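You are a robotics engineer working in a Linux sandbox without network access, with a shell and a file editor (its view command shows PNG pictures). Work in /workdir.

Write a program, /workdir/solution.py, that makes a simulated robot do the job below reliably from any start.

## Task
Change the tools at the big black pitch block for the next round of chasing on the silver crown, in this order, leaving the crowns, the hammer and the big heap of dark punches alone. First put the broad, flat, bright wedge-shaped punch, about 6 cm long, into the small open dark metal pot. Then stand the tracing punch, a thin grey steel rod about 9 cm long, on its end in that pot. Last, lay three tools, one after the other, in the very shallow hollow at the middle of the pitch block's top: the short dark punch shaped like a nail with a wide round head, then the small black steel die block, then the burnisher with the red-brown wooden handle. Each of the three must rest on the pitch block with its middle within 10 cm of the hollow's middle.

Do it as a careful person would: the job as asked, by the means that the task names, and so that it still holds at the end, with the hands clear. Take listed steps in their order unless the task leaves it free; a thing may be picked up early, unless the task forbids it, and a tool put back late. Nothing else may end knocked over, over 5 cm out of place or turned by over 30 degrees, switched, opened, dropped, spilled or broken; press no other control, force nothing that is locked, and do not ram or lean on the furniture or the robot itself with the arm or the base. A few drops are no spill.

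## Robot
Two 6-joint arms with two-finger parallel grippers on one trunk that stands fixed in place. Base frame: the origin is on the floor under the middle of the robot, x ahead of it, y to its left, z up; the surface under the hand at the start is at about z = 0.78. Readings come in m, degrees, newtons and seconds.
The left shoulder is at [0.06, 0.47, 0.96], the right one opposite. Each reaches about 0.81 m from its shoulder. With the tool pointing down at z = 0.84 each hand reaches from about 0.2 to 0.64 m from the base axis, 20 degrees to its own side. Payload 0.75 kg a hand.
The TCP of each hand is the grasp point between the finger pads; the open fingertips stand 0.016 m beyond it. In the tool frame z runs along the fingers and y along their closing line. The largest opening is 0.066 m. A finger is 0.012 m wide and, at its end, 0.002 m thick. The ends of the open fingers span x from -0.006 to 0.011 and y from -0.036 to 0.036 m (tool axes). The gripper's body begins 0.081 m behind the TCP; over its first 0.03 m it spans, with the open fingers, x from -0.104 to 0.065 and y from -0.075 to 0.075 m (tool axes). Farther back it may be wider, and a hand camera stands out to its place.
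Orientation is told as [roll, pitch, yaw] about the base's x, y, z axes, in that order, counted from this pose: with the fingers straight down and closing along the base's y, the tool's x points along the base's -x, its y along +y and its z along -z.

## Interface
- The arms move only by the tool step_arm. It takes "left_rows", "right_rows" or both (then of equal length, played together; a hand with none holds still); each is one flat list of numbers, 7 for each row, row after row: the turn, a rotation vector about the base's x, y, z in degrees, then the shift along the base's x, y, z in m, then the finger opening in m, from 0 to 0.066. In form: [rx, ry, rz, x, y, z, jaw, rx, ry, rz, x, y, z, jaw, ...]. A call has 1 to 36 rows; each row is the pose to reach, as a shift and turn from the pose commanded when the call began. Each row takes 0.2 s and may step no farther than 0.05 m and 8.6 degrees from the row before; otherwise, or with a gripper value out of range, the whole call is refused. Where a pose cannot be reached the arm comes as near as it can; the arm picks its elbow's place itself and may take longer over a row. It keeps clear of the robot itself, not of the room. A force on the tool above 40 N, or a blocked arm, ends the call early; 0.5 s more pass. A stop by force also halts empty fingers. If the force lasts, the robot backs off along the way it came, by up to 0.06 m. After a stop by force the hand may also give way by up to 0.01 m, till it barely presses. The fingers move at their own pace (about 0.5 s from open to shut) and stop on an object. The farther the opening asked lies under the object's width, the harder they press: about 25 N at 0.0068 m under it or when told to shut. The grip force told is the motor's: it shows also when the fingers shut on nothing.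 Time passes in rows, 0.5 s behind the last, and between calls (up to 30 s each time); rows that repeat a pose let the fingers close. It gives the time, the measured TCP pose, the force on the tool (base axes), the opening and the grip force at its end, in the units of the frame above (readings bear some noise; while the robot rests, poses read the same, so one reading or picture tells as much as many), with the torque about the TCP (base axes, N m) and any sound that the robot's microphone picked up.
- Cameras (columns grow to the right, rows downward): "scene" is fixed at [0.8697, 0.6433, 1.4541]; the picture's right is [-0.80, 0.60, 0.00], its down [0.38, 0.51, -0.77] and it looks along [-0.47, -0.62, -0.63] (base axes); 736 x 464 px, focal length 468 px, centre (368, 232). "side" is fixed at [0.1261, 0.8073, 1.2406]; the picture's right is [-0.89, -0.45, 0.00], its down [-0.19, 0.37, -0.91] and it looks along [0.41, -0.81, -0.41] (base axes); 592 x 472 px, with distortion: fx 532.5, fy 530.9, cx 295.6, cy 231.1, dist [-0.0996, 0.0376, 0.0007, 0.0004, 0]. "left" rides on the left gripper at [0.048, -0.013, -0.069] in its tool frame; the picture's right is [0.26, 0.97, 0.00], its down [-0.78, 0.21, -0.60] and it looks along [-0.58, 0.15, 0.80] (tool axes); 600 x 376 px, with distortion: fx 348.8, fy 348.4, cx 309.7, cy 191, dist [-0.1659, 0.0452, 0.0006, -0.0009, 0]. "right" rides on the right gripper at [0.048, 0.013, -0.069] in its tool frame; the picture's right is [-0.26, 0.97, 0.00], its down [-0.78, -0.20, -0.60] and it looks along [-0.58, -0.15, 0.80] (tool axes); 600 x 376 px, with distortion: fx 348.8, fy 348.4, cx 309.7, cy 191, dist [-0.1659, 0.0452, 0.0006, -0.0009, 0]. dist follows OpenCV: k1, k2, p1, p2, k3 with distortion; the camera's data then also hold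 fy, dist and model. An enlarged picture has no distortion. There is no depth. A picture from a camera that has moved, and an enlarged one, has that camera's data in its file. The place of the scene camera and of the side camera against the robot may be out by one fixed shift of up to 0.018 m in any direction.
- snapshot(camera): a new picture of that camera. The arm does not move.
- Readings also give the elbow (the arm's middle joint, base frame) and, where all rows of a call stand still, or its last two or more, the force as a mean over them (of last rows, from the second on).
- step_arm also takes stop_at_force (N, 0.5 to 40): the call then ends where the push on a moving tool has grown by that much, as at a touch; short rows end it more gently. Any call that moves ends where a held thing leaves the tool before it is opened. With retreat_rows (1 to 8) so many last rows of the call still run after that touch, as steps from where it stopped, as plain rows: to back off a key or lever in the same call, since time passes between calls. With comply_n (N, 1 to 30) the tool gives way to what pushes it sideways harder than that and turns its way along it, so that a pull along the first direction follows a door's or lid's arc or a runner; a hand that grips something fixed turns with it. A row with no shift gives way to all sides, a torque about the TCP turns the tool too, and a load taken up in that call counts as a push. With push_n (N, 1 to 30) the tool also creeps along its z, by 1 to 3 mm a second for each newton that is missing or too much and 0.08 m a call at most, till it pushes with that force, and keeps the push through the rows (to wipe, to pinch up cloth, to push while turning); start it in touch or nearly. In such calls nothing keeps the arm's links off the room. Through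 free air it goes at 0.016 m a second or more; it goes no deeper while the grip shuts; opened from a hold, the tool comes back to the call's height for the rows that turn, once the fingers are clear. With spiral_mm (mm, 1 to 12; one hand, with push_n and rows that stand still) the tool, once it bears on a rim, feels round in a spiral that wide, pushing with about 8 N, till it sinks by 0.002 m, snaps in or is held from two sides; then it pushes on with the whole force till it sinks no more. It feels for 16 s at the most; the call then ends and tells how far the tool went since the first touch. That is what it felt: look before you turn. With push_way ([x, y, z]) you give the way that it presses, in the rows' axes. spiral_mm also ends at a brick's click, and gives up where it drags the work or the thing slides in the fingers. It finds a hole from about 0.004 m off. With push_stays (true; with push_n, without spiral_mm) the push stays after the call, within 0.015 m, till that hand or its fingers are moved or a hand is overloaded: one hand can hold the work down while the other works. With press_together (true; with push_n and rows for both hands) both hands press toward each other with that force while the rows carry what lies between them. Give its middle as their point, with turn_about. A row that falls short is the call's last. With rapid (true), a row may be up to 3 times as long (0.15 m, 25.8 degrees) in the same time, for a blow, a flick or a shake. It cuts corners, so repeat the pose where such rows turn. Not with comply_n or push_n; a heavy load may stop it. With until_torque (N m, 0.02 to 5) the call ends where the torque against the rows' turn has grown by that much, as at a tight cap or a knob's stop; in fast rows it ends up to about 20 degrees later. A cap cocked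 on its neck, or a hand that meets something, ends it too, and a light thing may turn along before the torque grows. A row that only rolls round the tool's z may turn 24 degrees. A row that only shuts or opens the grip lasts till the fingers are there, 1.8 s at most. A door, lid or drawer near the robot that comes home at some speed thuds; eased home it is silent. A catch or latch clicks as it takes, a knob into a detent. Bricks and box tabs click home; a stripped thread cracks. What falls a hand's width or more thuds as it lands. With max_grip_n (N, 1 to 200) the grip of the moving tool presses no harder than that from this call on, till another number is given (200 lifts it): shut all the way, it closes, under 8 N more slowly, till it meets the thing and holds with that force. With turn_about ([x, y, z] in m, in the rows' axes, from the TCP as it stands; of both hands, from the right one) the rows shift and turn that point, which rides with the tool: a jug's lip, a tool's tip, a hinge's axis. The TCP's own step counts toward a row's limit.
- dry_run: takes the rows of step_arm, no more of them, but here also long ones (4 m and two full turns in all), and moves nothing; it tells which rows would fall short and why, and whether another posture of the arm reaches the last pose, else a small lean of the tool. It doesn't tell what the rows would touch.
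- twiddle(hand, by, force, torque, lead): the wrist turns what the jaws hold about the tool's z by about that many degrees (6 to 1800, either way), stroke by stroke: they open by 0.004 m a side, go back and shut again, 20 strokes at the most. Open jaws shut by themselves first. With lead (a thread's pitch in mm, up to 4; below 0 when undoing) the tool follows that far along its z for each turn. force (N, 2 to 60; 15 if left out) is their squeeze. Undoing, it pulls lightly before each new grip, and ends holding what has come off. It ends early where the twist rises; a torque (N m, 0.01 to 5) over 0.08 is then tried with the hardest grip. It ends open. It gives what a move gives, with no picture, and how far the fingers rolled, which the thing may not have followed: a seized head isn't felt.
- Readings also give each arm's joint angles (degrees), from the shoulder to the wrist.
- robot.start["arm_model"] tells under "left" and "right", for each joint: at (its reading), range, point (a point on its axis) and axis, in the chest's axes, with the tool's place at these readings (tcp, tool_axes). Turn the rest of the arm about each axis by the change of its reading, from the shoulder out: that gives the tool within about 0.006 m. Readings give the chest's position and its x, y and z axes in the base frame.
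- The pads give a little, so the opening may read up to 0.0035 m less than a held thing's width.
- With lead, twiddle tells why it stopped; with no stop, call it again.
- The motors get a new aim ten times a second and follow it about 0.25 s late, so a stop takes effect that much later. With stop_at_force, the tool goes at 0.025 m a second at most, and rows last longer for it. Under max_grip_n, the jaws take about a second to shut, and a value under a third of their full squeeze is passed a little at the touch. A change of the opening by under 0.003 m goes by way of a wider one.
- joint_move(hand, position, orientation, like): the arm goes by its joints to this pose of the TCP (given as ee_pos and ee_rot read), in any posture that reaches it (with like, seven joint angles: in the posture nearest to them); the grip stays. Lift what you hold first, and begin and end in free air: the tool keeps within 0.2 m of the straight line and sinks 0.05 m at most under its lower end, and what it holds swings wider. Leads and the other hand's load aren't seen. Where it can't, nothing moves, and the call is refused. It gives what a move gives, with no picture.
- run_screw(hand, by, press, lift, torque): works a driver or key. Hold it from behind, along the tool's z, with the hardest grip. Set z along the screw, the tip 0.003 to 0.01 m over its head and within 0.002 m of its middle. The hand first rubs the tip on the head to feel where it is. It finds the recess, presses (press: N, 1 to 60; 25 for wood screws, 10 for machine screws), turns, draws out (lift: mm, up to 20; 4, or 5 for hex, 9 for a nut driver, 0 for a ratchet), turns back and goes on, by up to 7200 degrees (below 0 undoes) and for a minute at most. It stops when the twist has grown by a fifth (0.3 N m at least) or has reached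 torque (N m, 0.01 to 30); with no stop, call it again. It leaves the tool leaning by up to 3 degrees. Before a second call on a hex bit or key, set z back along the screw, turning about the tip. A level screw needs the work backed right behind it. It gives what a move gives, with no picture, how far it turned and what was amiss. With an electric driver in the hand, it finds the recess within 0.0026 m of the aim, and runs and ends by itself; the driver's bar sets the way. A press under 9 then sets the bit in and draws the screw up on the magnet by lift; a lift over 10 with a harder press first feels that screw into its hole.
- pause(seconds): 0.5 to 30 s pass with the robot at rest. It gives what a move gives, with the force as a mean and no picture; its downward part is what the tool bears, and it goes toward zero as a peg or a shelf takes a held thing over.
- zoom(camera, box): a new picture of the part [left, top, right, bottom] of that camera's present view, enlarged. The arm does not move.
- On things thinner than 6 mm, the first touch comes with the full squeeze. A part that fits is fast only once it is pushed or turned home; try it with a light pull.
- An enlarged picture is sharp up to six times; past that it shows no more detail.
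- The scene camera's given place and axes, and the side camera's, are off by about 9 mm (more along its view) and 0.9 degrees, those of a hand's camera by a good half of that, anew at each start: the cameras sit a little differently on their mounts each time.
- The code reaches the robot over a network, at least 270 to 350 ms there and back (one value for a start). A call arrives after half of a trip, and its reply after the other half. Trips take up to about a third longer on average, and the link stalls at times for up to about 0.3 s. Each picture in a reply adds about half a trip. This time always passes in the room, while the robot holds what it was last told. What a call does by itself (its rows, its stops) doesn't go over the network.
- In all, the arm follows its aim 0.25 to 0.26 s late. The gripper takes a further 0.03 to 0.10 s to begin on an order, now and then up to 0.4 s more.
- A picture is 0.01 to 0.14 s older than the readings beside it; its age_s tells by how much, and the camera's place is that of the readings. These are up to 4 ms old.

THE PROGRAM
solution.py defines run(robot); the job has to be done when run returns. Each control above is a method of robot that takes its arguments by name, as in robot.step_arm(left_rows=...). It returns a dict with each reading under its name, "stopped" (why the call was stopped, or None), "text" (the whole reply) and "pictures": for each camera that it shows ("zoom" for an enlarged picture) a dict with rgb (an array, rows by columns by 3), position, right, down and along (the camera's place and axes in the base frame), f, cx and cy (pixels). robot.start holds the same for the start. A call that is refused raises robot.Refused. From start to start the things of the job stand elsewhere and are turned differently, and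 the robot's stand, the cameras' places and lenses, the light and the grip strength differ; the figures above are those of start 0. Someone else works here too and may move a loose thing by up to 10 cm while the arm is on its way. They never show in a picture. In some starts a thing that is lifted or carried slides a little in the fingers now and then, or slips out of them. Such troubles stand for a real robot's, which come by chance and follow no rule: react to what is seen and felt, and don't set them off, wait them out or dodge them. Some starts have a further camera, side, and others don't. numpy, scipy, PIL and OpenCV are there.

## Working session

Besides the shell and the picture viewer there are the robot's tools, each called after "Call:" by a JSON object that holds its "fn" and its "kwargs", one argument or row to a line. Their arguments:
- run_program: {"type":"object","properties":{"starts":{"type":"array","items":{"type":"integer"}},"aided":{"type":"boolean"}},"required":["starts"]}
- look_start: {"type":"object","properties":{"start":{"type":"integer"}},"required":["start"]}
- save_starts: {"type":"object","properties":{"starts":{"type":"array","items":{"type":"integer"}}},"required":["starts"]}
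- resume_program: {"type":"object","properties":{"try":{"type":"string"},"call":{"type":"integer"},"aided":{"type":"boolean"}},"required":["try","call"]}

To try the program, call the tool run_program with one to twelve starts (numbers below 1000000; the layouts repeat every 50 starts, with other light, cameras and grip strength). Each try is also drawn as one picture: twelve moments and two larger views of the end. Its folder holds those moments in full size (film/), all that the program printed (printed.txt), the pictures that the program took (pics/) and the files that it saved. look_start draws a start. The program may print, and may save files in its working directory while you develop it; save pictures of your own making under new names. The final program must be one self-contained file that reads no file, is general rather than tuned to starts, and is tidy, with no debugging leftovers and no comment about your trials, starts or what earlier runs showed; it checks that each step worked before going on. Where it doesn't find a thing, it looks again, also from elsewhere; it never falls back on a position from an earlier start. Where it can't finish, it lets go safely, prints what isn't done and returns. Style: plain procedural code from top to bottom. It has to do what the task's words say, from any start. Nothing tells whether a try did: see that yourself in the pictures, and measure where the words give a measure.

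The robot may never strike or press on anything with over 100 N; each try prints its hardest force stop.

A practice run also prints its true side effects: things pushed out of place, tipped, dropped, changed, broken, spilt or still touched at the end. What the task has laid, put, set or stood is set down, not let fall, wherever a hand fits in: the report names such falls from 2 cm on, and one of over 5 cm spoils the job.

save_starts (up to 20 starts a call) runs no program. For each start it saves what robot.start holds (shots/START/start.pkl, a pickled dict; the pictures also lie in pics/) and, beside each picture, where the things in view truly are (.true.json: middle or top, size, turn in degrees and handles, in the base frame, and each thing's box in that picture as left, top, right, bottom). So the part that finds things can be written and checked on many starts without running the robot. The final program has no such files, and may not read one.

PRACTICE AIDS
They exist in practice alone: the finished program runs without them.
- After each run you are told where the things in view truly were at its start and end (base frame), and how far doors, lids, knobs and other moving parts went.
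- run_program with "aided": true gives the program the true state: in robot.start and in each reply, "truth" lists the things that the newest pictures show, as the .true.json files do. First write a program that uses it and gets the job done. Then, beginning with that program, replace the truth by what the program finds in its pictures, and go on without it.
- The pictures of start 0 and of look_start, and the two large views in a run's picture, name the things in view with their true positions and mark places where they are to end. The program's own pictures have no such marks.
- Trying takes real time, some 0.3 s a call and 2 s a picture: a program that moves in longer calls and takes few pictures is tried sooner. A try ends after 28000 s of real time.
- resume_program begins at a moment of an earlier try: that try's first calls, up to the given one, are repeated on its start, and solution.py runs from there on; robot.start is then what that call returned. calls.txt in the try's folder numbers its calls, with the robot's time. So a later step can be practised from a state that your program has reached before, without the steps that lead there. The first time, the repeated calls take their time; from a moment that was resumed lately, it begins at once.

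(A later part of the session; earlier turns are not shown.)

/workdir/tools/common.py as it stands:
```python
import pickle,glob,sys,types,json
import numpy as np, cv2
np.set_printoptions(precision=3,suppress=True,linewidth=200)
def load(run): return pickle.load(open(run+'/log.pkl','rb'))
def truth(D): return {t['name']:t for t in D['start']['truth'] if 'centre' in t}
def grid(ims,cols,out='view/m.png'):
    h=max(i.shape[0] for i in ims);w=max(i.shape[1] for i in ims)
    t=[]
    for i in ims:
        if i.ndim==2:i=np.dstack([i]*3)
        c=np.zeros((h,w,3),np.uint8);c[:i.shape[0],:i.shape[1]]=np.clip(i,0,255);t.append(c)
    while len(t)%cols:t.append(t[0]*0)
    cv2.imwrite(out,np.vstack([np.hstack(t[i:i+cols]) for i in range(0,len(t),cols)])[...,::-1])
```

```bash
cd /workdir && cat src/e_job.py; cat exp/e4.py; cat tools/dev.py
```

```text
# ---------------------------------------------------------------- choosing grips and places

# Where along a tool it is gripped, how wide the jaws come for it, and how wide they part to let it go.
GRIPS = {"broad punch": (-0.020, 0.034, 0.026), "tracing punch": (-0.028, 0.026, 0.028), "nail punch": (0.001, 0.028, 0.023),
         "die block": (0.0, 0.04, 0.032), "burnisher": (-0.02, 0.036, 0.027)}
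# How far from the pot's middle a punch's foot is set, and by how many degrees it then leans toward the wall.
STANCES = {"broad punch": (0.008, 10), "tracing punch": (0.013, 11)}


def grip_pose(thing, axes, jaw):
    """The TCP that has the fingertips on the ground on both sides of a lying thing's grip."""
    grip = placed(np.array([GRIPS[thing.name][0], 0, 0]), thing.pose)
    tip_z = thing.pose[2] + SHAPES[thing.name][..., 2].min() - carried(np.zeros(3), axes, fingertip_corners(jaw) - FINGERTIP)[..., 2].min(-1)
    along = axes[..., 2]
    return grip + along * ((tip_z - grip[2]) / along[..., 2])[..., None] - axes @ FINGERTIP


def hover_pose(pos, axes):
    return pos + 0.016 * UP - 0.05 * axes[..., 2], axes


def hold_of(thing, pos, axes):
    """A thing's pose in the tool frame, once the closing fingers have centred and squared it."""
    lying = axes.T @ turn("z", thing.pose[3])
    side = np.abs(lying[1, :2]).argmax()
    squared = Rotation.align_vectors([[0, np.sign(lying[1, side]), 0]], [lying[:, side]])[0].as_matrix() @ lying
    grip = np.array([GRIPS[thing.name][0], 0, 0])
    return SimpleNamespace(name=thing.name, axes=squared, pos=(placed(grip, thing.pose) - pos) @ axes * (1, 0, 1) - squared @ grip)


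def plan_pick(job, name, plan_put, arms):
    """The arm and the tool axes for picking a thing up so that it can be put down well, or None."""
    thing, jaw = job.things[name], GRIPS[name][1]
    quarter, skew, side, tilt, roll = combinations(range(0, 360, 90 if name == "die block" else 180), [-20, 0, 20] if name == "nail punch" else [0],
                                                   [-20, -10, 0, 10, 20], range(0, 52, 6), [0, 180])
    axes = turn("zxyz", thing.pose[3] + quarter + skew, side, -tilt, roll) @ TOOL_DOWN
    pos = grip_pose(thing, axes, jaw)
    points = obstacles(job, thing.pose[:3], name)
    plans = []
    for arm in arms:
        costs = (skew / 15) ** 2 + (side / 8) ** 2 + (tilt / 60) ** 2 + 0.2 * (quarter % 180 > 0) + reach_cost(arm, (pos, axes), hover_pose(pos, axes))
        some = cheapest(costs, 250)
        costs = costs[some] + hand_cost(job, pos[some], axes[some], jaw, points)
        for i in cheapest(costs, 60):
            if plans and costs[i] > min(plan.cost for plan in plans):
                break
            put = plan_put(job, arm, hold_of(thing, pos[some[i]], axes[some[i]]))
            if put:
                plans.append(SimpleNamespace(cost=costs[i] + put.cost, arm=arm, axes=axes[some[i]]))
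    return min(plans, key=lambda plan: plan.cost, default=None)


def pot_view_pose(pos, axes):
    return pos + 0.035 * UP - 0.1 * axes[..., 2], axes


def plan_standing(job, arm, held):
    """The pose that stands a held punch on its tip in the pot, leaning toward a free part of the wall, or None."""
    pot, (foot, lean) = job.things["pot"].pose[:3], STANCES[held.name]
    way, spin = combinations(range(0, 360, 10), [-20, 0, 20, 160, 180, 200] if held.name == "broad punch" else range(0, 360, 20))
    standing = turn("zyx", way, 90 + lean, spin)
    axes = standing @ held.axes.T
    feet = pot - POT_DEPTH * UP + foot * turn("z", way)[:, :, 0]
    pos = feet - axes @ (held.pos + held.axes[:, 0] * SHAPES[held.name][..., 0].max())
    costs = (reach_cost(arm, (pos, axes), (pos + 0.065 * UP, axes), pot_view_pose(pos, axes))
             + 0.5 * np.sin(np.radians(spin)) ** 2 + np.where((axes[:, 2, 0] > 0) & (axes[:, 2, 2] < -0.4), 0, 3))
    for other in job.potted.values():
        costs += 2 * shortfall(np.abs((way - other.way + 180) % 360 - 180), 160, 80)
    some = cheapest(costs, 60)
    costs = costs[some] + hand_cost(job, pos[some], axes[some], GRIPS[held.name][2], obstacles(job, pot, held.name))
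    return next((SimpleNamespace(cost=costs[i], pos=pos[some[i]], axes=axes[some[i]], way=way[some[i]]) for i in cheapest(costs, 1)), None)


def plan_laying(job, arm, held):
    """The pose that lays a held tool on a free spot of the hollow, or None."""
    across, along, yaw, pitch = combinations(np.arange(-0.03, 0.031, 0.01), np.arange(-0.06, 0.071, 0.01), range(0, 360, 15),
                                             [0] if held.name == "burnisher" else [-14, 0, 14])
    axes = turn("z", yaw) @ held.axes.T @ turn("y", pitch)
    spots = placed(np.c_[across, along, np.full(len(yaw), HOLLOW)], job.block)
    own, jaw = held_points(held), GRIPS[held.name][2]
    pos = spots - axes @ held.pos
    pos[:, 2] = HOLLOW - (axes[:, 2] @ np.r_[own, fingertip_corners(0.015)].T).min(1)
    wanted = job.block[:2] + (0, arm.side * (0.04 if held.name == "burnisher" else 0.03))
    costs = (length(spots[:, :2] - wanted) / 0.05) ** 2 + (across / 0.05) ** 2 + (pitch / 16) ** 2 + reach_cost(arm, (pos, axes), (pos + 0.04 * UP, axes))
    points = obstacles(job, spots[0], held.name)
    points = points[inside_block(job.block, points) > 0.03]
    some = cheapest(costs, 500)
    gaps = cKDTree(np.r_[points[:, :2], [[9, 9]]]).query(carried(pos[some], axes[some], own[::3])[..., :2])[0].min(1)
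    costs = costs[some] + 4 * shortfall(gaps, 0.028, 0.005)
    some, costs = some[cheapest(costs, 60)], costs[cheapest(costs, 60)]
    costs = costs + hand_cost(job, pos[some], axes[some], jaw, points)
    return next((SimpleNamespace(cost=costs[i], pos=pos[some[i]], axes=axes[some[i]]) for i in cheapest(costs, 1)), None)


# ---------------------------------------------------------------- picking up and putting down

def feel_down(arm, pos, axes, above, beyond):
    """Lowers the tool past a pose in small steps till it bears on something, and eases off. Returns whether it does."""
    shift, lags, pushes = np.zeros(3), [], []
    for height in np.arange(above, -beyond, -0.003):
        aim, before = pos + height * UP, arm.sent
        if not follow(arm, [inverse(arm, aim + shift, axes)], step=0.01):
            return False
        miss = arm.pos - aim + (arm.axes - axes) @ FINGERTIP
        lags.append(miss[2])
        pushes.append(arm.push)
        if len(lags) > 2 and (lags[-1] - np.median(lags[:-2]) > 0.005 or pushes[-1] - np.median(pushes[:-2]) > 6):
            return send(arm, np.array([before]), arm.jaw)
        shift[:2] = np.clip(shift[:2] - 0.5 * miss[:2], -0.006, 0.006)
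    return False


def still_holds(arm):
    """Whether the load is still between the fingers; forgets it if not."""
    if arm.held and arm.width < 0.0015:
        print("The %s slipped out of the fingers." % arm.held.name)
        arm.held = None
    return arm.held is not None


def pick_up(job, name, plan_put):
    """Finds a tool and lifts it. Returns the arm that holds it, or None."""
    last_place = job.block
    for _ in range(8):
        if name not in job.things and not search(job, name, job.lost_at.get(name, last_place)):
            return None
        plan = plan_pick(job, name, plan_put, job.arms)
        last_place = job.things[name].pose
        arm = plan.arm if plan else arm_for(job, last_place)
        if not see(job, look_at(job, arm, last_place[:3], 0.2), name):
            forget(job, name, last_place)
            continue
        plan = plan_pick(job, name, plan_put, job.arms)
        if plan is None:
            return None
        if plan.arm is arm and grasp(job, arm, name, plan.axes):
            return arm
    return None


def forget(job, name, place):
    job.things.pop(name, None)
    job.lost_at[name] = np.array(place)


def grasp(job, arm, name, axes):
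    """Hovers, makes sure that the thing still lies there, and grips it with the fingertips on the ground."""
    jaw, planned = GRIPS[name][1], job.things[name].pose
    travel(job, arm, *hover_pose(grip_pose(job.things[name], axes, jaw), axes), JAW_OPEN)
    if not see(job, take_view(arm), name) or length(job.things[name].pose[:3] - planned[:3]) > 0.01:
        return False
    thing = job.things[name]
    pos = grip_pose(thing, axes, jaw)
    if go_straight(arm, pos + 0.016 * UP, axes, jaw) and feel_down(arm, pos, axes, 0.012, 0.016):
        held = hold_of(thing, arm.pos, arm.axes)
        set_jaw(arm, 0.0)
        if arm.width > 0.0025:
            arm.held = held
            forget(job, name, thing.pose)
            go_straight(arm, arm.pos + 0.04 * UP, axes, step=0.012)
            if still_holds(arm):
                return True
    set_jaw(arm, jaw)
    go_straight(arm, *hover_pose(pos, axes))
    return False


def carry(job, arm, pos, axes, straight=False):
    """Moves a held thing to a pose. Returns whether it got there; notes where the thing was lost if it did not."""
    name = arm.held.name
    for _ in range(3):
        arrived = go_straight(arm, pos, axes, step=0.015) if straight else travel(job, arm, pos, axes)
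        if not arrived:
            set_jaw(arm, 0.0)
        if not still_holds(arm):
            forget(job, name, arm.pos)
            return False
        if arrived:
            return True
    return False


def let_go(arm):
    set_jaw(arm, max(GRIPS[arm.held.name][2], arm.width + 0.008))
    arm.held = None
    go_straight(arm, arm.pos + 0.012 * UP - 0.05 * arm.axes[:, 2], arm.axes, step=0.012)


def put_in_pot(job, arm):
    """Stands the held punch in the pot. Returns whether it was set down there."""
    held = arm.held
    for _ in range(5):
        planned, plan = job.things["pot"].pose, plan_standing(job, arm, held)
        if plan is None or not carry(job, arm, *pot_view_pose(plan.pos, plan.axes)):
            return False
        if not see(job, take_view(arm), "pot") and not see(job, look_at(job, arm, planned[:3], 0.36), "pot"):
            return False
        shift = job.things["pot"].pose[:3] - planned[:3]
        if length(shift) < 0.012:
            break
    else:
        return False
    pos = plan.pos + shift
    if not (carry(job, arm, pos + 0.065 * UP, plan.axes, True) and carry(job, arm, pos + 0.018 * UP, plan.axes, True)):
        return False
    if not feel_down(arm, pos, plan.axes, 0.015, 0.018):
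        return False
    job.potted[held.name] = SimpleNamespace(way=plan.way, points=carried(arm.pos, arm.axes, held_points(held)) - job.things["pot"].pose[:3])
    let_go(arm)
    look_at(job, arm, job.things["pot"].pose[:3], 0.18)
    return True


def lay_in_hollow(job, arm):
    """Lays the held tool in the hollow. Returns whether it is seen resting there afterwards."""
    held, plan = arm.held, plan_laying(job, arm, arm.held)
    if plan is None or not carry(job, arm, plan.pos + 0.025 * UP, plan.axes) or not feel_down(arm, plan.pos, plan.axes, 0.021, 0.018):
        return False
    middle, way = arm.pos + arm.axes @ held.pos, arm.axes @ held.axes[:, 0]
    job.things[held.name] = SimpleNamespace(name=held.name, pose=np.r_[middle, np.degrees(np.arctan2(way[1], way[0]))], sightings=[])
    job.records.append(job.things[held.name])
    let_go(arm)
    see(job, look_at(job, arm, middle, 0.2), held.name)
    return True


STEPS = [("broad punch", plan_standing, put_in_pot), ("tracing punch", plan_standing, put_in_pot),
         ("nail punch", plan_laying, lay_in_hollow), ("die block", plan_laying, lay_in_hollow), ("burnisher", plan_laying, lay_in_hollow)]


def run(robot):
    job = SimpleNamespace(arms=[make_arm(robot, "left"), make_arm(robot, "right")], block=None, things={}, records=[], potted={},
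                          lost_at={}, specks=np.zeros((0, 3)))
    survey(job)
    for name, plan_put, put in STEPS:
        for _ in range(4):
            arm = pick_up(job, name, plan_put)
            if arm is None or put(job, arm) or arm.held:
                break
        if arm is None or arm.held:
            print("Not done:", name)
            return
    for arm in job.arms:
        park(job, arm)
import pickle,time
def run(robot):
    np.set_printoptions(precision=2,suppress=True,linewidth=200)
    log=[]
    snap=robot.snapshot
    class W:
        start=robot.start;Refused=robot.Refused
        def __getattr__(s,k): return getattr(robot,k)
        def snapshot(s,camera):
            r=snap(camera=camera);log.append(dict(kind='snap',h=camera,pic=r['pictures'][camera],tag=str(len(log)),truth=r.get('truth')));return r
    rb=W()
    job=SimpleNamespace(arms=[make_arm(rb,'left'),make_arm(rb,'right')],block=None,things={},records=[],potted=[],specks=np.zeros((0,3)))
    t=time.time()
    global first_sightings,find_block
    first_sightings=lambda *a:None;find_block=lambda *a:None
    try: survey(job)
    finally: pickle.dump(dict(log=log,start={k:v for k,v in robot.start.items() if k!='text'}),open('log.pkl','wb'))
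    print(time.time()-t,job.block,[a.errors for a in job.arms])
    for n,t in job.things.items(): print(n,t.pose*[1000,1000,1000,1],[round(s.score,2) for s in t.sightings])
import sys;sys.path.insert(0,'tools')
from common import *
import time
for f in sorted(glob.glob('src/*.py')): exec(open(f).read())
NAMES={'pot':'punch pot','broad punch':'broad punch','tracing punch':'tracing punch','nail punch':'doming punch','die block':'steel die block','burnisher':'burnisher'}
class Fake:
    def __init__(s,start): s.start=start
    def joint_move(s,**k): return s.start
def old_views(run):
    D=load(run);rb=Fake(D['start']);arms={h:make_arm(rb,h) for h in('left','right')}
    V=[]
    for l in D['log']:
        if l['kind']=='snap':
            v=make_view(arms[l['h']],l['pic']);v.tag=l['tag'];V.append(v)
    T=truth(D);hol=np.array([t['top'] for t in D['start']['truth'] if t['name']=='pitch block hollow'][0])
    return arms,V,T,hol
def outline(im,m,col=(255,0,0)):
    cs,_=cv2.findContours((m>.5).astype(np.uint8),cv2.RETR_LIST,cv2.CHAIN_APPROX_NONE);im=np.ascontiguousarray(np.clip(im,0,255).astype(np.uint8));cv2.drawContours(im,cs,-1,col,1);return im
```

```bash
cd /workdir && cat > exp/dbg.py <<'EOF'


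# ======== dev wrapper
import pickle,time,functools,traceback
_run=run
_N={'pot':'punch pot','broad punch':'broad punch','tracing punch':'tracing punch','nail punch':'doming punch','die block':'steel die block','burnisher':'burnisher'}
_log=[];_S=SimpleNamespace(n=0,clock=0,truth={},depth=0,job=None)
def _f(v): return np.array2string(np.asarray(v,float),precision=1,suppress_small=True,max_line_width=300)
def _mm(p): return _f(np.r_[np.array(p[:3])*1000,p[3:]])
def _trace(name,show=lambda r,*a,**k:''):
    fn=globals()[name]
    @functools.wraps(fn)
    def w(*a,**k):
        t=time.process_time();_S.depth+=1
        try: r=fn(*a,**k)
        finally: _S.depth-=1
        try: s=show(r,*a,**k)
        except Exception as e: s='ERR %r'%e
        print('#%3d t%5.0f %s%s -> %s %s (cpu %.1f)'%(_S.n,_S.clock,' '*_S.depth,name,r if isinstance(r,(bool,np.bool_,str)) or r is None else 'obj',s,time.process_time()-t));return r
    globals()[name]=w
def _thing(job,name):
    if name not in job.things: return name+' unknown'
    th=job.things[name];s='%s %s sc %s'%(name,_mm(th.pose),' '.join('%.2f'%x.score for x in th.sightings[-3:]))
    t=_S.truth.get(_N[name])
    if t: s+=' | true %s'%({k:v for k,v in t.items() if k in('middle','top','turn')})
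    return s
def _ax(axes):
    z=axes[:,2];return 'tilt %.0f head %.0f y.z %.2f x.z %.2f'%(np.degrees(np.arccos(-z[2])),np.degrees(np.arctan2(z[1],z[0])),axes[2,1],axes[2,0])
def run(robot):
    class W:
        start=robot.start;Refused=robot.Refused
        def __getattr__(s,k):
            fn=getattr(robot,k)
            def call(**kw):
                r=fn(**kw);_S.n+=1;_S.clock=r.get('clock',_S.clock)
                for t in r.get('truth') or []: _S.truth[t['name']]=t
                if k in('snapshot','zoom'):
                    _log.append(dict(kind='snap',h=kw['camera'],pic=r['pictures'][kw['camera'] if k=='snapshot' else 'zoom'],tag=str(_S.n),truth=r.get('truth'),zoom=k=='zoom',
                        arms={a.name:dict(errors=a.errors.copy(),width=a.width,camera_pos=a.camera_pos,held=a.held) for a in (_S.job.arms if _S.job else [])}))
                else:
                    _log.append(dict(kind=k,n=_S.n,r={a:b for a,b in r.items() if a not in('pictures','truth')}))
                    if r.get('stopped'): print('   STOP',_S.n,r['stopped'])
                    if 'sound' in r['text'] or 'hear' in r['text']: print('   SOUND',_S.n,[l for l in r['text'].split('\n') if 'sound' in l or 'hear' in l])
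                return r
            return call
    def sv(r,job):
        return '\n'+'\n'.join('      '+_thing(job,n) for n in job.things)+'\n      block %s specks %d errors %s %s'%(_mm(job.block),len(job.specks),_f(job.arms[0].errors),_f(job.arms[1].errors))
    _sv=survey
    def sv2(job): _S.job=job;return _sv(job)
    globals()['survey']=sv2
    _trace('survey',sv)
    _trace('see',lambda r,job,view,name,*a:_thing(job,name))
    _trace('search',lambda r,job,name,*a:_thing(job,name))
    _trace('plan_pick',lambda r,job,name,*a:'%s %s cost %.1f %s'%(name,r.arm.name,r.cost,_ax(r.axes)))
    _trace('feel_down',lambda r,arm,pos,axes,*a:'aim %s miss %s %s'%(_mm(pos),_mm(arm.pos-pos),_ax(axes)))
    _trace('grasp',lambda r,job,arm,name,*a:'%s w %.1f'%(name,arm.width*1000))
    _trace('carry',lambda r,job,arm,pos,*a:'aim %s miss %s w %.1f'%(_mm(pos),_mm(arm.pos-pos),arm.width*1000))
    for n in TRACE:
        if n in globals(): _trace(n)
    if 'STEPS' in globals():
        for i,st in enumerate(STEPS): STEPS[i]=tuple(globals().get(getattr(x,'__name__',''),x) if callable(x) else x for x in st)
    try: _run(W())
    except Exception: traceback.print_exc();print(traceback.format_exc())
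    finally:
        pickle.dump(dict(log=_log,start={k:v for k,v in robot.start.items() if k!='text'}),open('log.pkl','wb'))
        print('END clock',_S.clock,'calls',_S.n,'cpu %.0f'%time.process_time())
TRACE=['put_in_pot','lay_in_hollow','let_go']
EOF
cat > tools/build.sh <<'EOF'
#!/bin/bash
cd /workdir; cat src/*.py > solution.py
[ -n "$1" ] && cat exp/$1.py >> solution.py
python -c "import ast;ast.parse(open('solution.py').read())" && wc -l solution.py
EOF
chmod +x tools/build.sh; tools/build.sh dbg; cat tools/common.py; ls runs; cat runs/010_start3/calls.txt | head -5
```

```text
1096 solution.py
import pickle,glob,sys,types,json
import numpy as np, cv2
np.set_printoptions(precision=3,suppress=True,linewidth=200)
def load(run): return pickle.load(open(run+'/log.pkl','rb'))
def truth(D): return {t['name']:t for t in D['start']['truth'] if 'centre' in t}
def grid(ims,cols,out='view/m.png'):
    h=max(i.shape[0] for i in ims);w=max(i.shape[1] for i in ims)
    t=[]
    for i in ims:
        if i.ndim==2:i=np.dstack([i]*3)
        c=np.zeros((h,w,3),np.uint8);c[:i.shape[0],:i.shape[1]]=np.clip(i,0,255);t.append(c)
    while len(t)%cols:t.append(t[0]*0)
    cv2.imwrite(out,np.vstack([np.hstack(t[i:i+cols]) for i in range(0,len(t),cols)])[...,::-1])
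002_start0
003_start0
003_start3
003_start4
004_start0
004_start1
004_start12
004_start2
004_start7
004_start9
005_start19
006_start0
006_start1
006_start2
006_start7
007_start7
008_start7
009_start0
010_start13
010_start16
010_start18
010_start3
010_start4
010_start5
010_start52
010_start9
1 0.9 s joint_move
2 2.0 s joint_move
3 4.1 s step_arm
4 6.9 s step_arm
5 7.3 s snapshot
```

Call:
{"fn": "run_program", "kwargs": {
  "starts": [0],
  "aided": true
}}

```text
start 0: the program ran to its end; ended at 282 s after 133 calls; force stops 0; side effects: none; picture: runs/011_start0/film.png
truly, at the start (base frame, m): broad punch middle [0.48, 0.08, 0.854], turned -90.0 degrees; punch pot middle [0.586, 0.401, 0.807], turned 0.0 degrees; tracing punch middle [0.44, -0.04, 0.854], turned -90.0 degrees; punch pot top [0.586, 0.401, 0.784], turned 0.0 degrees; doming punch middle [0.51, 0.427, 0.785], turned 22.0 degrees; pitch block hollow top [0.555, 0.022, 0.842], turned 90.0 degrees; steel die block middle [0.343, 0.358, 0.788], turned -91.0 degrees; burnisher middle [0.491, -0.498, 0.788], turned -105.0 degrees; pitch block middle [0.518, 0.023, 0.819], turned 90.0 degrees; middle left upper drawer middle [0.477, -0.175, 0.637], slid to 0.0 (shut 0.0, open 0.34); far left upper drawer middle [0.477, 0.395, 0.637], slid to 0.0 (shut 0.0, open 0.34); scale tare button middle [0.594, 0.535, 0.799], slid to -0.0 (shut 0.0, open 0.002)
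truly, at the end (base frame, m): broad punch middle [0.592, 0.388, 0.812], turned 114.0 degrees; punch pot middle [0.586, 0.401, 0.807], turned 0.0 degrees; tracing punch middle [0.589, 0.42, 0.821], turned -94.0 degrees; punch pot top [0.586, 0.401, 0.784], turned 0.0 degrees; doming punch middle [0.51, 0.427, 0.785], turned 22.0 degrees; pitch block hollow top [0.555, 0.022, 0.842], turned 90.0 degrees; steel die block middle [0.343, 0.358, 0.788], turned -91.0 degrees; burnisher middle [0.491, -0.498, 0.788], turned -105.0 degrees; scale tare button middle [0.594, 0.535, 0.799], slid to -0.0 (shut 0.0, open 0.002); far left upper drawer middle [0.477, 0.395, 0.637], slid to 0.0 (shut 0.0, open 0.34); scale middle [0.68, 0.59, 0.789], turned -90.0 degrees; far left lower drawer middle [0.477, 0.395, 0.5], slid to 0.0 (shut 0.0, open 0.34); felt buff middle [0.86, 0.475, 0.797], turned -20.0 degrees; finished hollow crown middle [0.88, 0.36, 0.841], turned -90.0 degrees; pitch block middle [0.518, 0.023, 0.819], turned 90.0 degrees; polish tin lid middle [0.9, 0.59, 0.808], turned -90.0 degrees
truly, parts that move: middle left upper drawer slides from 0 (shut) to 340 (open) mm: 0 at the start, 0 to 0 on the way, 0 at the end; far left upper drawer slides from 0 (shut) to 340 (open) mm: 0 at the start, 0 to 0 on the way, 0 at the end; scale tare button slides from 0 (shut) to 2 (open) mm: -0 at the start, -0 to -0 on the way, -0 at the end; far left lower drawer slides from 0 (shut) to 340 (open) mm: 0 at the start, 0 to 0 on the way, 0 at the end; middle left lower drawer slides from 0 (shut) to 340 (open) mm: 0 at the start, 0 to 0 on the way, 0 at the end
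0.00 x.z -0.31 (cpu 0.5)
#113 t  240  see -> False nail punch [512.3 426.7 785.4  22.6] sc 0.69 0.78 0.77 | true {} (cpu 0.8)
#113 t  240 grasp -> False nail punch w 66.0 (cpu 0.8)
#113 t  240 plan_pick -> obj nail punch left cost 0.8 tilt 18 head 23 y.z 0.00 x.z -0.31 (cpu 0.4)
#115 t  244 see -> True nail punch [512.6 427.  785.5  22.2] sc 0.78 0.77 0.77 | true {} (cpu 0.6)
#115 t  244 plan_pick -> obj nail punch left cost 0.8 tilt 18 head 22 y.z 0.00 x.z -0.31 (cpu 0.4)
#117 t  248  see -> False nail punch [512.6 427.  785.5  22.2] sc 0.78 0.77 0.77 | true {} (cpu 0.9)
#117 t  248 grasp -> False nail punch w 66.0 (cpu 0.9)
#117 t  248 plan_pick -> obj nail punch left cost 0.8 tilt 18 head 22 y.z 0.00 x.z -0.31 (cpu 0.4)
#119 t  253 see -> True nail punch [512.6 426.9 785.5  22.8] sc 0.77 0.77 0.77 | true {} (cpu 0.6)
#119 t  253 plan_pick -> obj nail punch left cost 0.8 tilt 18 head 23 y.z 0.00 x.z -0.31 (cpu 0.4)
#121 t  257  see -> False nail punch [512.6 426.9 785.5  22.8] sc 0.77 0.77 0.77 | true {} (cpu 0.9)
#121 t  257 grasp -> False nail punch w 66.0 (cpu 0.9)
#121 t  257 plan_pick -> obj nail punch left cost 0.8 tilt 18 head 23 y.z 0.00 x.z -0.31 (cpu 0.4)
#123 t  261 see -> True nail punch [512.3 426.9 785.5  22.2] sc 0.77 0.77 0.77 | true {} (cpu 0.6)
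#123 t  261 plan_pick -> obj nail punch left cost 0.8 tilt 18 head 22 y.z 0.00 x.z -0.31 (cpu 0.4)
#125 t  265  see -> False nail punch [512.3 426.9 785.5  22.2] sc 0.77 0.77 0.77 | true {} (cpu 0.7)
#125 t  265 grasp -> False nail punch w 66.0 (cpu 0.8)
#125 t  265 plan_pick -> obj nail punch left cost 0.8 tilt 18 head 22 y.z 0.00 x.z -0.31 (cpu 0.4)
#127 t  270 see -> True nail punch [512.5 427.  785.5  23. ] sc 0.77 0.77 0.77 | true {} (cpu 0.4)
#127 t  270 plan_pick -> obj nail punch left cost 0.8 tilt 18 head 23 y.z 0.00 x.z -0.31 (cpu 0.4)
#129 t  274  see -> False nail punch [512.5 427.  785.5  23. ] sc 0.77 0.77 0.77 | true {} (cpu 0.9)
#129 t  274 grasp -> False nail punch w 66.0 (cpu 0.9)
#129 t  274 plan_pick -> obj nail punch left cost 0.8 tilt 18 head 23 y.z 0.00 x.z -0.31 (cpu 0.4)
#131 t  278 see -> True nail punch [512.3 427.  785.6  22.2] sc 0.77 0.77 0.77 | true {} (cpu 0.5)
#131 t  278 plan_pick -> obj nail punch left cost 0.8 tilt 18 head 22 y.z 0.00 x.z -0.31 (cpu 0.3)
#133 t  282  see -> False nail punch [512.3 427.  785.6  22.2] sc 0.77 0.77 0.77 | true {} (cpu 0.6)
#133 t  282 grasp -> False nail punch w 66.0 (cpu 0.6)
Not done: nail punch
END clock 281.7 calls 133 cpu 69
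```

```bash
cd /workdir && head -60 runs/011_start0/printed.txt; ls runs/011_start0 runs/011_start0/pics runs/011_start0/film | head -80
```

```text
# 42 t   85 survey -> None 
      burnisher [ 491.7 -500.6  787.5 -104.5] sc 0.91 0.91 0.90 | true {}
      pot [589.4 402.  834.8 124. ] sc 0.79 0.76 0.57 | true {'top': [0.586, 0.401, 0.784]}
      nail punch [511.8 427.3 785.2  23.3] sc 0.82 0.76 0.74 | true {}
      die block [346.5 359.  787.9  -3.5] sc 0.87 0.84 0.82 | true {}
      broad punch [482.9  81.  854.8 -88.9] sc 0.80 0.77 0.69 | true {}
      tracing punch [441.  -40.1 854.5 -90.5] sc 0.86 0.83 0.72 | true {}
      block [557.1  21.2   0.   -0.3] specks 15 errors [-0.9  0.1 -0.1  2.7 -0.7 -1.7  0.1 -0.  -0.1  0.2  0.  -0.3] [ 0.9 -0.  -0.2 -2.2  0.3  0.1  0.3 -0.1  0.  -0.1 -0.1  0.1] (cpu 47.0)
# 42 t   85 plan_pick -> obj broad punch left cost 1.1 tilt 36 head -89 y.z 0.00 x.z -0.59 (cpu 0.2)
# 44 t  118 see -> True broad punch [482.8  80.9 855.1 -90.6] sc 0.77 0.69 0.84 | true {} (cpu 0.5)
# 44 t  118 plan_pick -> obj broad punch left cost 1.1 tilt 36 head -91 y.z 0.00 x.z -0.59 (cpu 0.2)
# 46 t  122  see -> True broad punch [482.1  81.2 856.3 -90.3] sc 0.69 0.84 0.91 | true {} (cpu 0.5)
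# 54 t  133  feel_down -> True aim [482.3 108.2 870.2] miss [ 1.4 -0.   1.1] tilt 36 head -91 y.z 0.00 x.z -0.59 (cpu 0.0)
# 56 t  137 grasp -> True broad punch w 15.6 (cpu 0.6)
# 57 t  144  carry -> True aim [566.6 464.  950.7] miss [-0.5  0.7 -1.1] w 15.6 (cpu 0.0)
# 58 t  144  see -> True pot [588.3 401.2 835.   54.7] sc 0.76 0.57 0.68 | true {'top': [0.586, 0.401, 0.784]} (cpu 0.4)
# 59 t  147  carry -> True aim [589.4 398.  908.7] miss [-0.5  0.9 -1.2] w 15.6 (cpu 0.0)
# 60 t  148  carry -> True aim [589.4 398.  861.7] miss [-0.5  0.5 -1.4] w 15.6 (cpu 0.0)
# 67 t  157  feel_down -> True aim [589.4 398.  843.7] miss [ 2.  -1.5  3.4] tilt 44 head -70 y.z -0.00 x.z 0.69 (cpu 0.0)
# 69 t  161  let_go -> None  (cpu 0.0)
# 71 t  163 put_in_pot -> True  (cpu 0.5)
# 71 t  163 plan_pick -> obj tracing punch left cost 0.4 tilt 30 head -91 y.z 0.00 x.z -0.50 (cpu 0.1)
# 73 t  167 see -> True tracing punch [440.5 -38.4 854.8 -89.7] sc 0.83 0.72 0.71 | true {} (cpu 0.6)
# 73 t  167 plan_pick -> obj tracing punch left cost 0.4 tilt 30 head -90 y.z 0.00 x.z -0.50 (cpu 0.1)
# 75 t  174  see -> True tracing punch [440.6 -39.3 856.5 -90. ] sc 0.72 0.71 0.90 | true {} (cpu 0.5)
# 83 t  185  feel_down -> True aim [440.6  -6.  870.6] miss [ 0.1 -1.4  1. ] tilt 30 head -90 y.z 0.00 x.z -0.50 (cpu 0.0)
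# 85 t  189 grasp -> True tracing punch w 8.2 (cpu 0.6)
# 86 t  193  carry -> True aim [577.1 338.1 958.4] miss [-0.6 -0.8 -3.5] w 8.2 (cpu 0.0)
# 87 t  193  see -> True pot [588.4 400.6 834.9  87.7] sc 0.57 0.68 0.89 | true {'top': [0.586, 0.401, 0.784]} (cpu 0.4)
# 88 t  196  carry -> True aim [590.4 412.3 922.3] miss [-0.1 -1.  -5.9] w 8.2 (cpu 0.0)
# 89 t  198  carry -> True aim [590.4 412.3 875.3] miss [-0.6 -1.1 -2.2] w 8.2 (cpu 0.0)
# 97 t  208  feel_down -> True aim [590.4 412.3 857.3] miss [0.3 1.1 0.8] tilt 49 head 80 y.z 0.00 x.z 0.75 (cpu 0.0)
# 99 t  212  let_go -> None  (cpu 0.0)
#101 t  214 put_in_pot -> True  (cpu 0.5)
#101 t  214 plan_pick -> obj nail punch left cost 0.8 tilt 18 head 23 y.z 0.00 x.z -0.31 (cpu 0.3)
#103 t  216 see -> True nail punch [512.3 426.3 785.3  22.1] sc 0.76 0.74 0.69 | true {} (cpu 0.3)
#103 t  216 plan_pick -> obj nail punch left cost 0.8 tilt 18 head 22 y.z 0.00 x.z -0.31 (cpu 0.3)
#105 t  223  see -> False nail punch [512.3 426.3 785.3  22.1] sc 0.76 0.74 0.69 | true {} (cpu 0.8)
#105 t  223 grasp -> False nail punch w 66.0 (cpu 0.8)
#105 t  223 plan_pick -> obj nail punch left cost 0.8 tilt 18 head 22 y.z 0.00 x.z -0.31 (cpu 0.5)
#107 t  228 see -> True nail punch [512.3 426.9 785.4  22.9] sc 0.74 0.69 0.78 | true {} (cpu 0.5)
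#107 t  228 plan_pick -> obj nail punch left cost 0.8 tilt 18 head 23 y.z 0.00 x.z -0.31 (cpu 0.4)
#109 t  232  see -> False nail punch [512.3 426.9 785.4  22.9] sc 0.74 0.69 0.78 | true {} (cpu 0.8)
#109 t  232 grasp -> False nail punch w 66.0 (cpu 0.8)
#109 t  232 plan_pick -> obj nail punch left cost 0.8 tilt 18 head 23 y.z 0.00 x.z -0.31 (cpu 0.4)
#111 t  236 see -> True nail punch [512.3 426.7 785.4  22.6] sc 0.69 0.78 0.77 | true {} (cpu 0.6)
#111 t  236 plan_pick -> obj nail punch left cost 0.8 tilt 18 head 23 y.z 0.00 x.z -0.31 (cpu 0.5)
#113 t  240  see -> False nail punch [512.3 426.7 785.4  22.6] sc 0.69 0.78 0.77 | true {} (cpu 0.8)
#113 t  240 grasp -> False nail punch w 66.0 (cpu 0.8)
#113 t  240 plan_pick -> obj nail punch left cost 0.8 tilt 18 head 23 y.z 0.00 x.z -0.31 (cpu 0.4)
#115 t  244 see -> True nail punch [512.6 427.  785.5  22.2] sc 0.78 0.77 0.77 | true {} (cpu 0.6)
#115 t  244 plan_pick -> obj nail punch left cost 0.8 tilt 18 head 22 y.z 0.00 x.z -0.31 (cpu 0.4)
#117 t  248  see -> False nail punch [512.6 427.  785.5  22.2] sc 0.78 0.77 0.77 | true {} (cpu 0.9)
#117 t  248 grasp -> False nail punch w 66.0 (cpu 0.9)
#117 t  248 plan_pick -> obj nail punch left cost 0.8 tilt 18 head 22 y.z 0.00 x.z -0.31 (cpu 0.4)
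#119 t  253 see -> True nail punch [512.6 426.9 785.5  22.8] sc 0.77 0.77 0.77 | true {} (cpu 0.6)
#119 t  253 plan_pick -> obj nail punch left cost 0.8 tilt 18 head 23 y.z 0.00 x.z -0.31 (cpu 0.4)
#121 t  257  see -> False nail punch [512.6 426.9 785.5  22.8] sc 0.77 0.77 0.77 | true {} (cpu 0.9)
#121 t  257 grasp -> False nail punch w 66.0 (cpu 0.9)
#121 t  257 plan_pick -> obj nail punch left cost 0.8 tilt 18 head 23 y.z 0.00 x.z -0.31 (cpu 0.4)
runs/011_start0:
calls.txt
film
film.png
log.pkl
pics
printed.txt
solution.py

runs/011_start0/film:
00_0s.png
01_26s.png
02_39s.png
03_57s.png
04_74s.png
05_118s.png
06_132s.png
07_161s.png
08_184s.png
09_223s.png
10_249s.png
11_282s.png

runs/011_start0/pics:
000_left.json
000_left.png
000_right.json
000_right.png
000_scene.json
000_scene.png
000_side.json
000_side.png
006_right.json
006_right.png
008_right.json
008_right.png
011_right.json
011_right.png
013_right.json
013_right.png
017_right.json
017_right.png
020_right.json
020_right.png
022_right.json
022_right.png
025_right.json
025_right.png
027_right.json
027_right.png
032_left.json
032_left.png
034_left.json
034_left.png
037_left.json
037_left.png
039_left.json
039_left.png
043_left.json
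043_left.png
045_left.json
045_left.png
048_left.json
048_left.png
051_left.json
051_left.png
053_left.json
053_left.png
057_left.json
057_left.png
059_left.json
059_left.png
074_left.json
074_left.png
089_left.json
089_left.png
091_left.json
091_left.png
094_left.json
094_left.png
```

View /workdir/runs/011_start0/film.png

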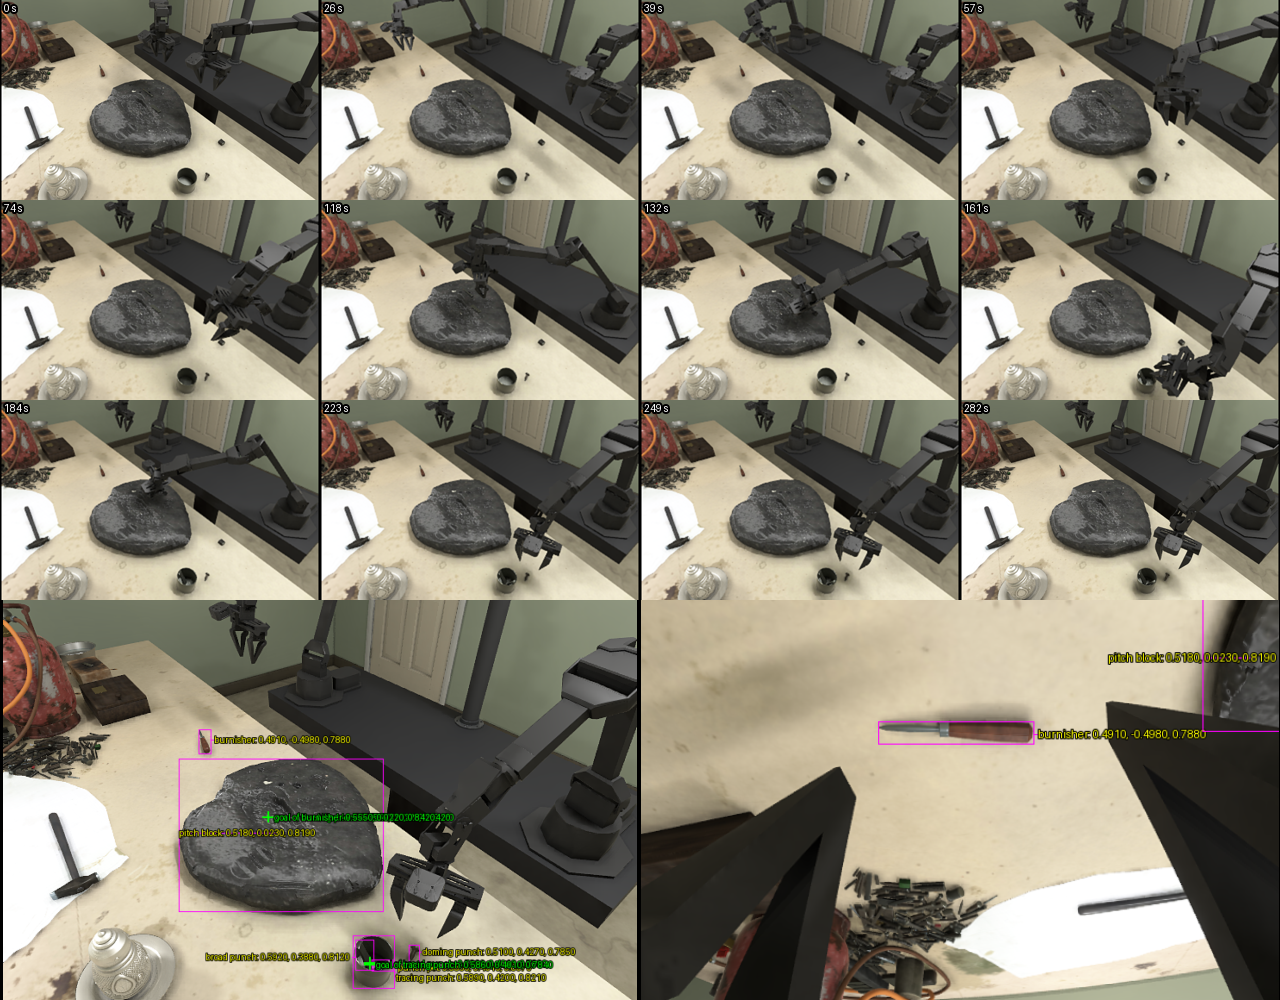

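```bash
cd /workdir && cat > tools/snaps.py <<'EOF'
import sys;sys.path.insert(0,'tools')
from common import *
D=load('runs/'+sys.argv[1]);S={l['tag']:l for l in D['log'] if l['kind']=='snap'}
tags=sys.argv[2:] 
if not tags: print(list(S)); sys.exit()
ims=[]
for t in tags:
    im=np.ascontiguousarray(S[t]['pic']['rgb']).copy();cv2.putText(im,t,(5,18),0,.6,(255,255,0),2);ims.append(im)
grid(ims,min(len(ims),3 if len(ims)>4 else 2))
EOF
python tools/snaps.py 011_start0 46 58 71 75 87 101 103 105; python - <<'EOF'
import pickle
D=pickle.load(open('/workdir/runs/011_start0/log.pkl','rb'))
print([l for l in D['log'] if l['kind']=='snap'][-1]['truth'][:3])
for l in D['log']:
    if l['kind']!='snap' and 60<=l['n']<=69 or l['kind']!='snap' and 89<=l['n']<=99: print(l['n'],l['r']['left_ee_pos'],l['r']['left_ft_force'],l['r']['left_grip_width'],l['r']['left_finger_force'])
print([l for l in D['log'] if l.get('n')==68][0]['r']['text'])
EOF
```

```text
[{'name': 'broad punch', 'centre': [0.592, 0.388, 0.812], 'size': [0.062, 0.02, 0.009], 'yaw': 114.0, 'tilt': 63, 'foot_top_z': [0.782, 0.842]}, {'name': 'punch pot', 'centre': [0.586, 0.401, 0.807], 'size': [0.066, 0.066, 0.055], 'yaw': 0.0, 'tilt': 0, 'foot_top_z': [0.78, 0.835]}, {'name': 'tracing punch', 'centre': [0.589, 0.42, 0.821], 'size': [0.08, 0.011, 0.009], 'yaw': -94.0, 'tilt': 66, 'foot_top_z': [0.782, 0.859]}]
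60 [0.5916, 0.4011, 0.8657] [2.9, 1.6, 4.8] 0.0156 24.9
61 [0.5915, 0.4003, 0.8624] [-0.6, 1.3, 5.4] 0.0156 24.9
62 [0.5922, 0.4015, 0.8601] [-15.2, -2.8, 1.9] 0.0156 24.9
63 [0.5919, 0.4018, 0.8557] [-0.2, 0.2, 4.7] 0.0156 25.2
64 [0.5919, 0.4004, 0.853] [1.6, 2.0, 5.7] 0.0156 25.0
65 [0.5938, 0.4002, 0.8529] [-13.1, -1.0, 4.7] 0.0156 25.2
66 [0.5946, 0.3994, 0.8523] [4.7, -0.6, 7.4] 0.0156 25.3
67 [0.5943, 0.3993, 0.8525] [-14.4, -2.1, 3.9] 0.0156 25.1
68 [0.5944, 0.3994, 0.8516] [-13.8, -1.3, 4.2] 0.0264 0.0
69 [0.5811, 0.431, 0.8961] [16.7, 3.2, -6.8] 0.0264 0.0
89 [0.5834, 0.4165, 0.8671] [2.9, -1.4, 4.4] 0.0082 24.9
90 [0.5832, 0.4176, 0.8647] [2.2, -1.5, 4.9] 0.0082 24.7
91 [0.584, 0.4173, 0.8607] [-15.3, 4.9, 1.9] 0.0082 24.6
92 [0.5847, 0.4173, 0.859] [2.8, -2.9, 5.4] 0.0082 25.3
93 [0.5848, 0.4175, 0.8579] [0.8, -2.2, 4.8] 0.0082 25.2
94 [0.5833, 0.418, 0.8524] [4.9, -4.0, 6.1] 0.0082 24.7
95 [0.5834, 0.4183, 0.8523] [-3.9, 0.8, 5.3] 0.0082 25.3
96 [0.584, 0.4188, 0.8522] [-18.3, 6.2, 7.5] 0.0082 24.7
97 [0.5841, 0.419, 0.8522] [-18.7, 6.0, 4.5] 0.0082 25.1
98 [0.5834, 0.419, 0.8497] [-19.3, 7.7, 2.8] 0.0282 0.1
99 [0.5778, 0.3818, 0.8908] [0.0, 0.6, -7.5] 0.0282 0.2
clock: 158.6
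left_ee_pos: [0.5944, 0.3994, 0.8516]
left_ee_rot: [-0.6, 46.3, 110.4]
left_ft_force: [-13.8, -1.3, 4.2]
left_mean force: [-14.29, -1.26, 3.61]
left_wrist_torque: [-0.12, -0.03, 0.05]
left_grip_width: 0.0264
left_finger_force: 0.0
left_joint angles: [-7.6, 39.3, 0.0, 84.1, 55.6, 58.5, 71.5]
left_elbow: [0.2955, 0.5038, 1.1537]
right_ee_pos: [0.3281, -0.4404, 1.0426]
right_ee_rot: [0.3, -10.6, -0.2]
right_ft_force: [0.8, -0.4, -0.2]
right_mean force: [0.8, -0.06, -0.04]
right_wrist_torque: [0.03, -0.02, 0.01]
right_grip_width: 0.0661
right_finger_force: 0.1
right_joint angles: [7.1, -23.7, 0.0, 117.5, -1.1, 75.7, 7.4]
right_elbow: [-0.0072, -0.4795, 1.2608]
left joints allow a turn about the tool's z of: [240.0, -100.0]
chest position: [0.0, 0.0001, 0.96]
chest axes: [[1.0, 0.0, 0.0], [0.0, 1.0, 0.0], [0.0, 0.0, 1.0]]
```

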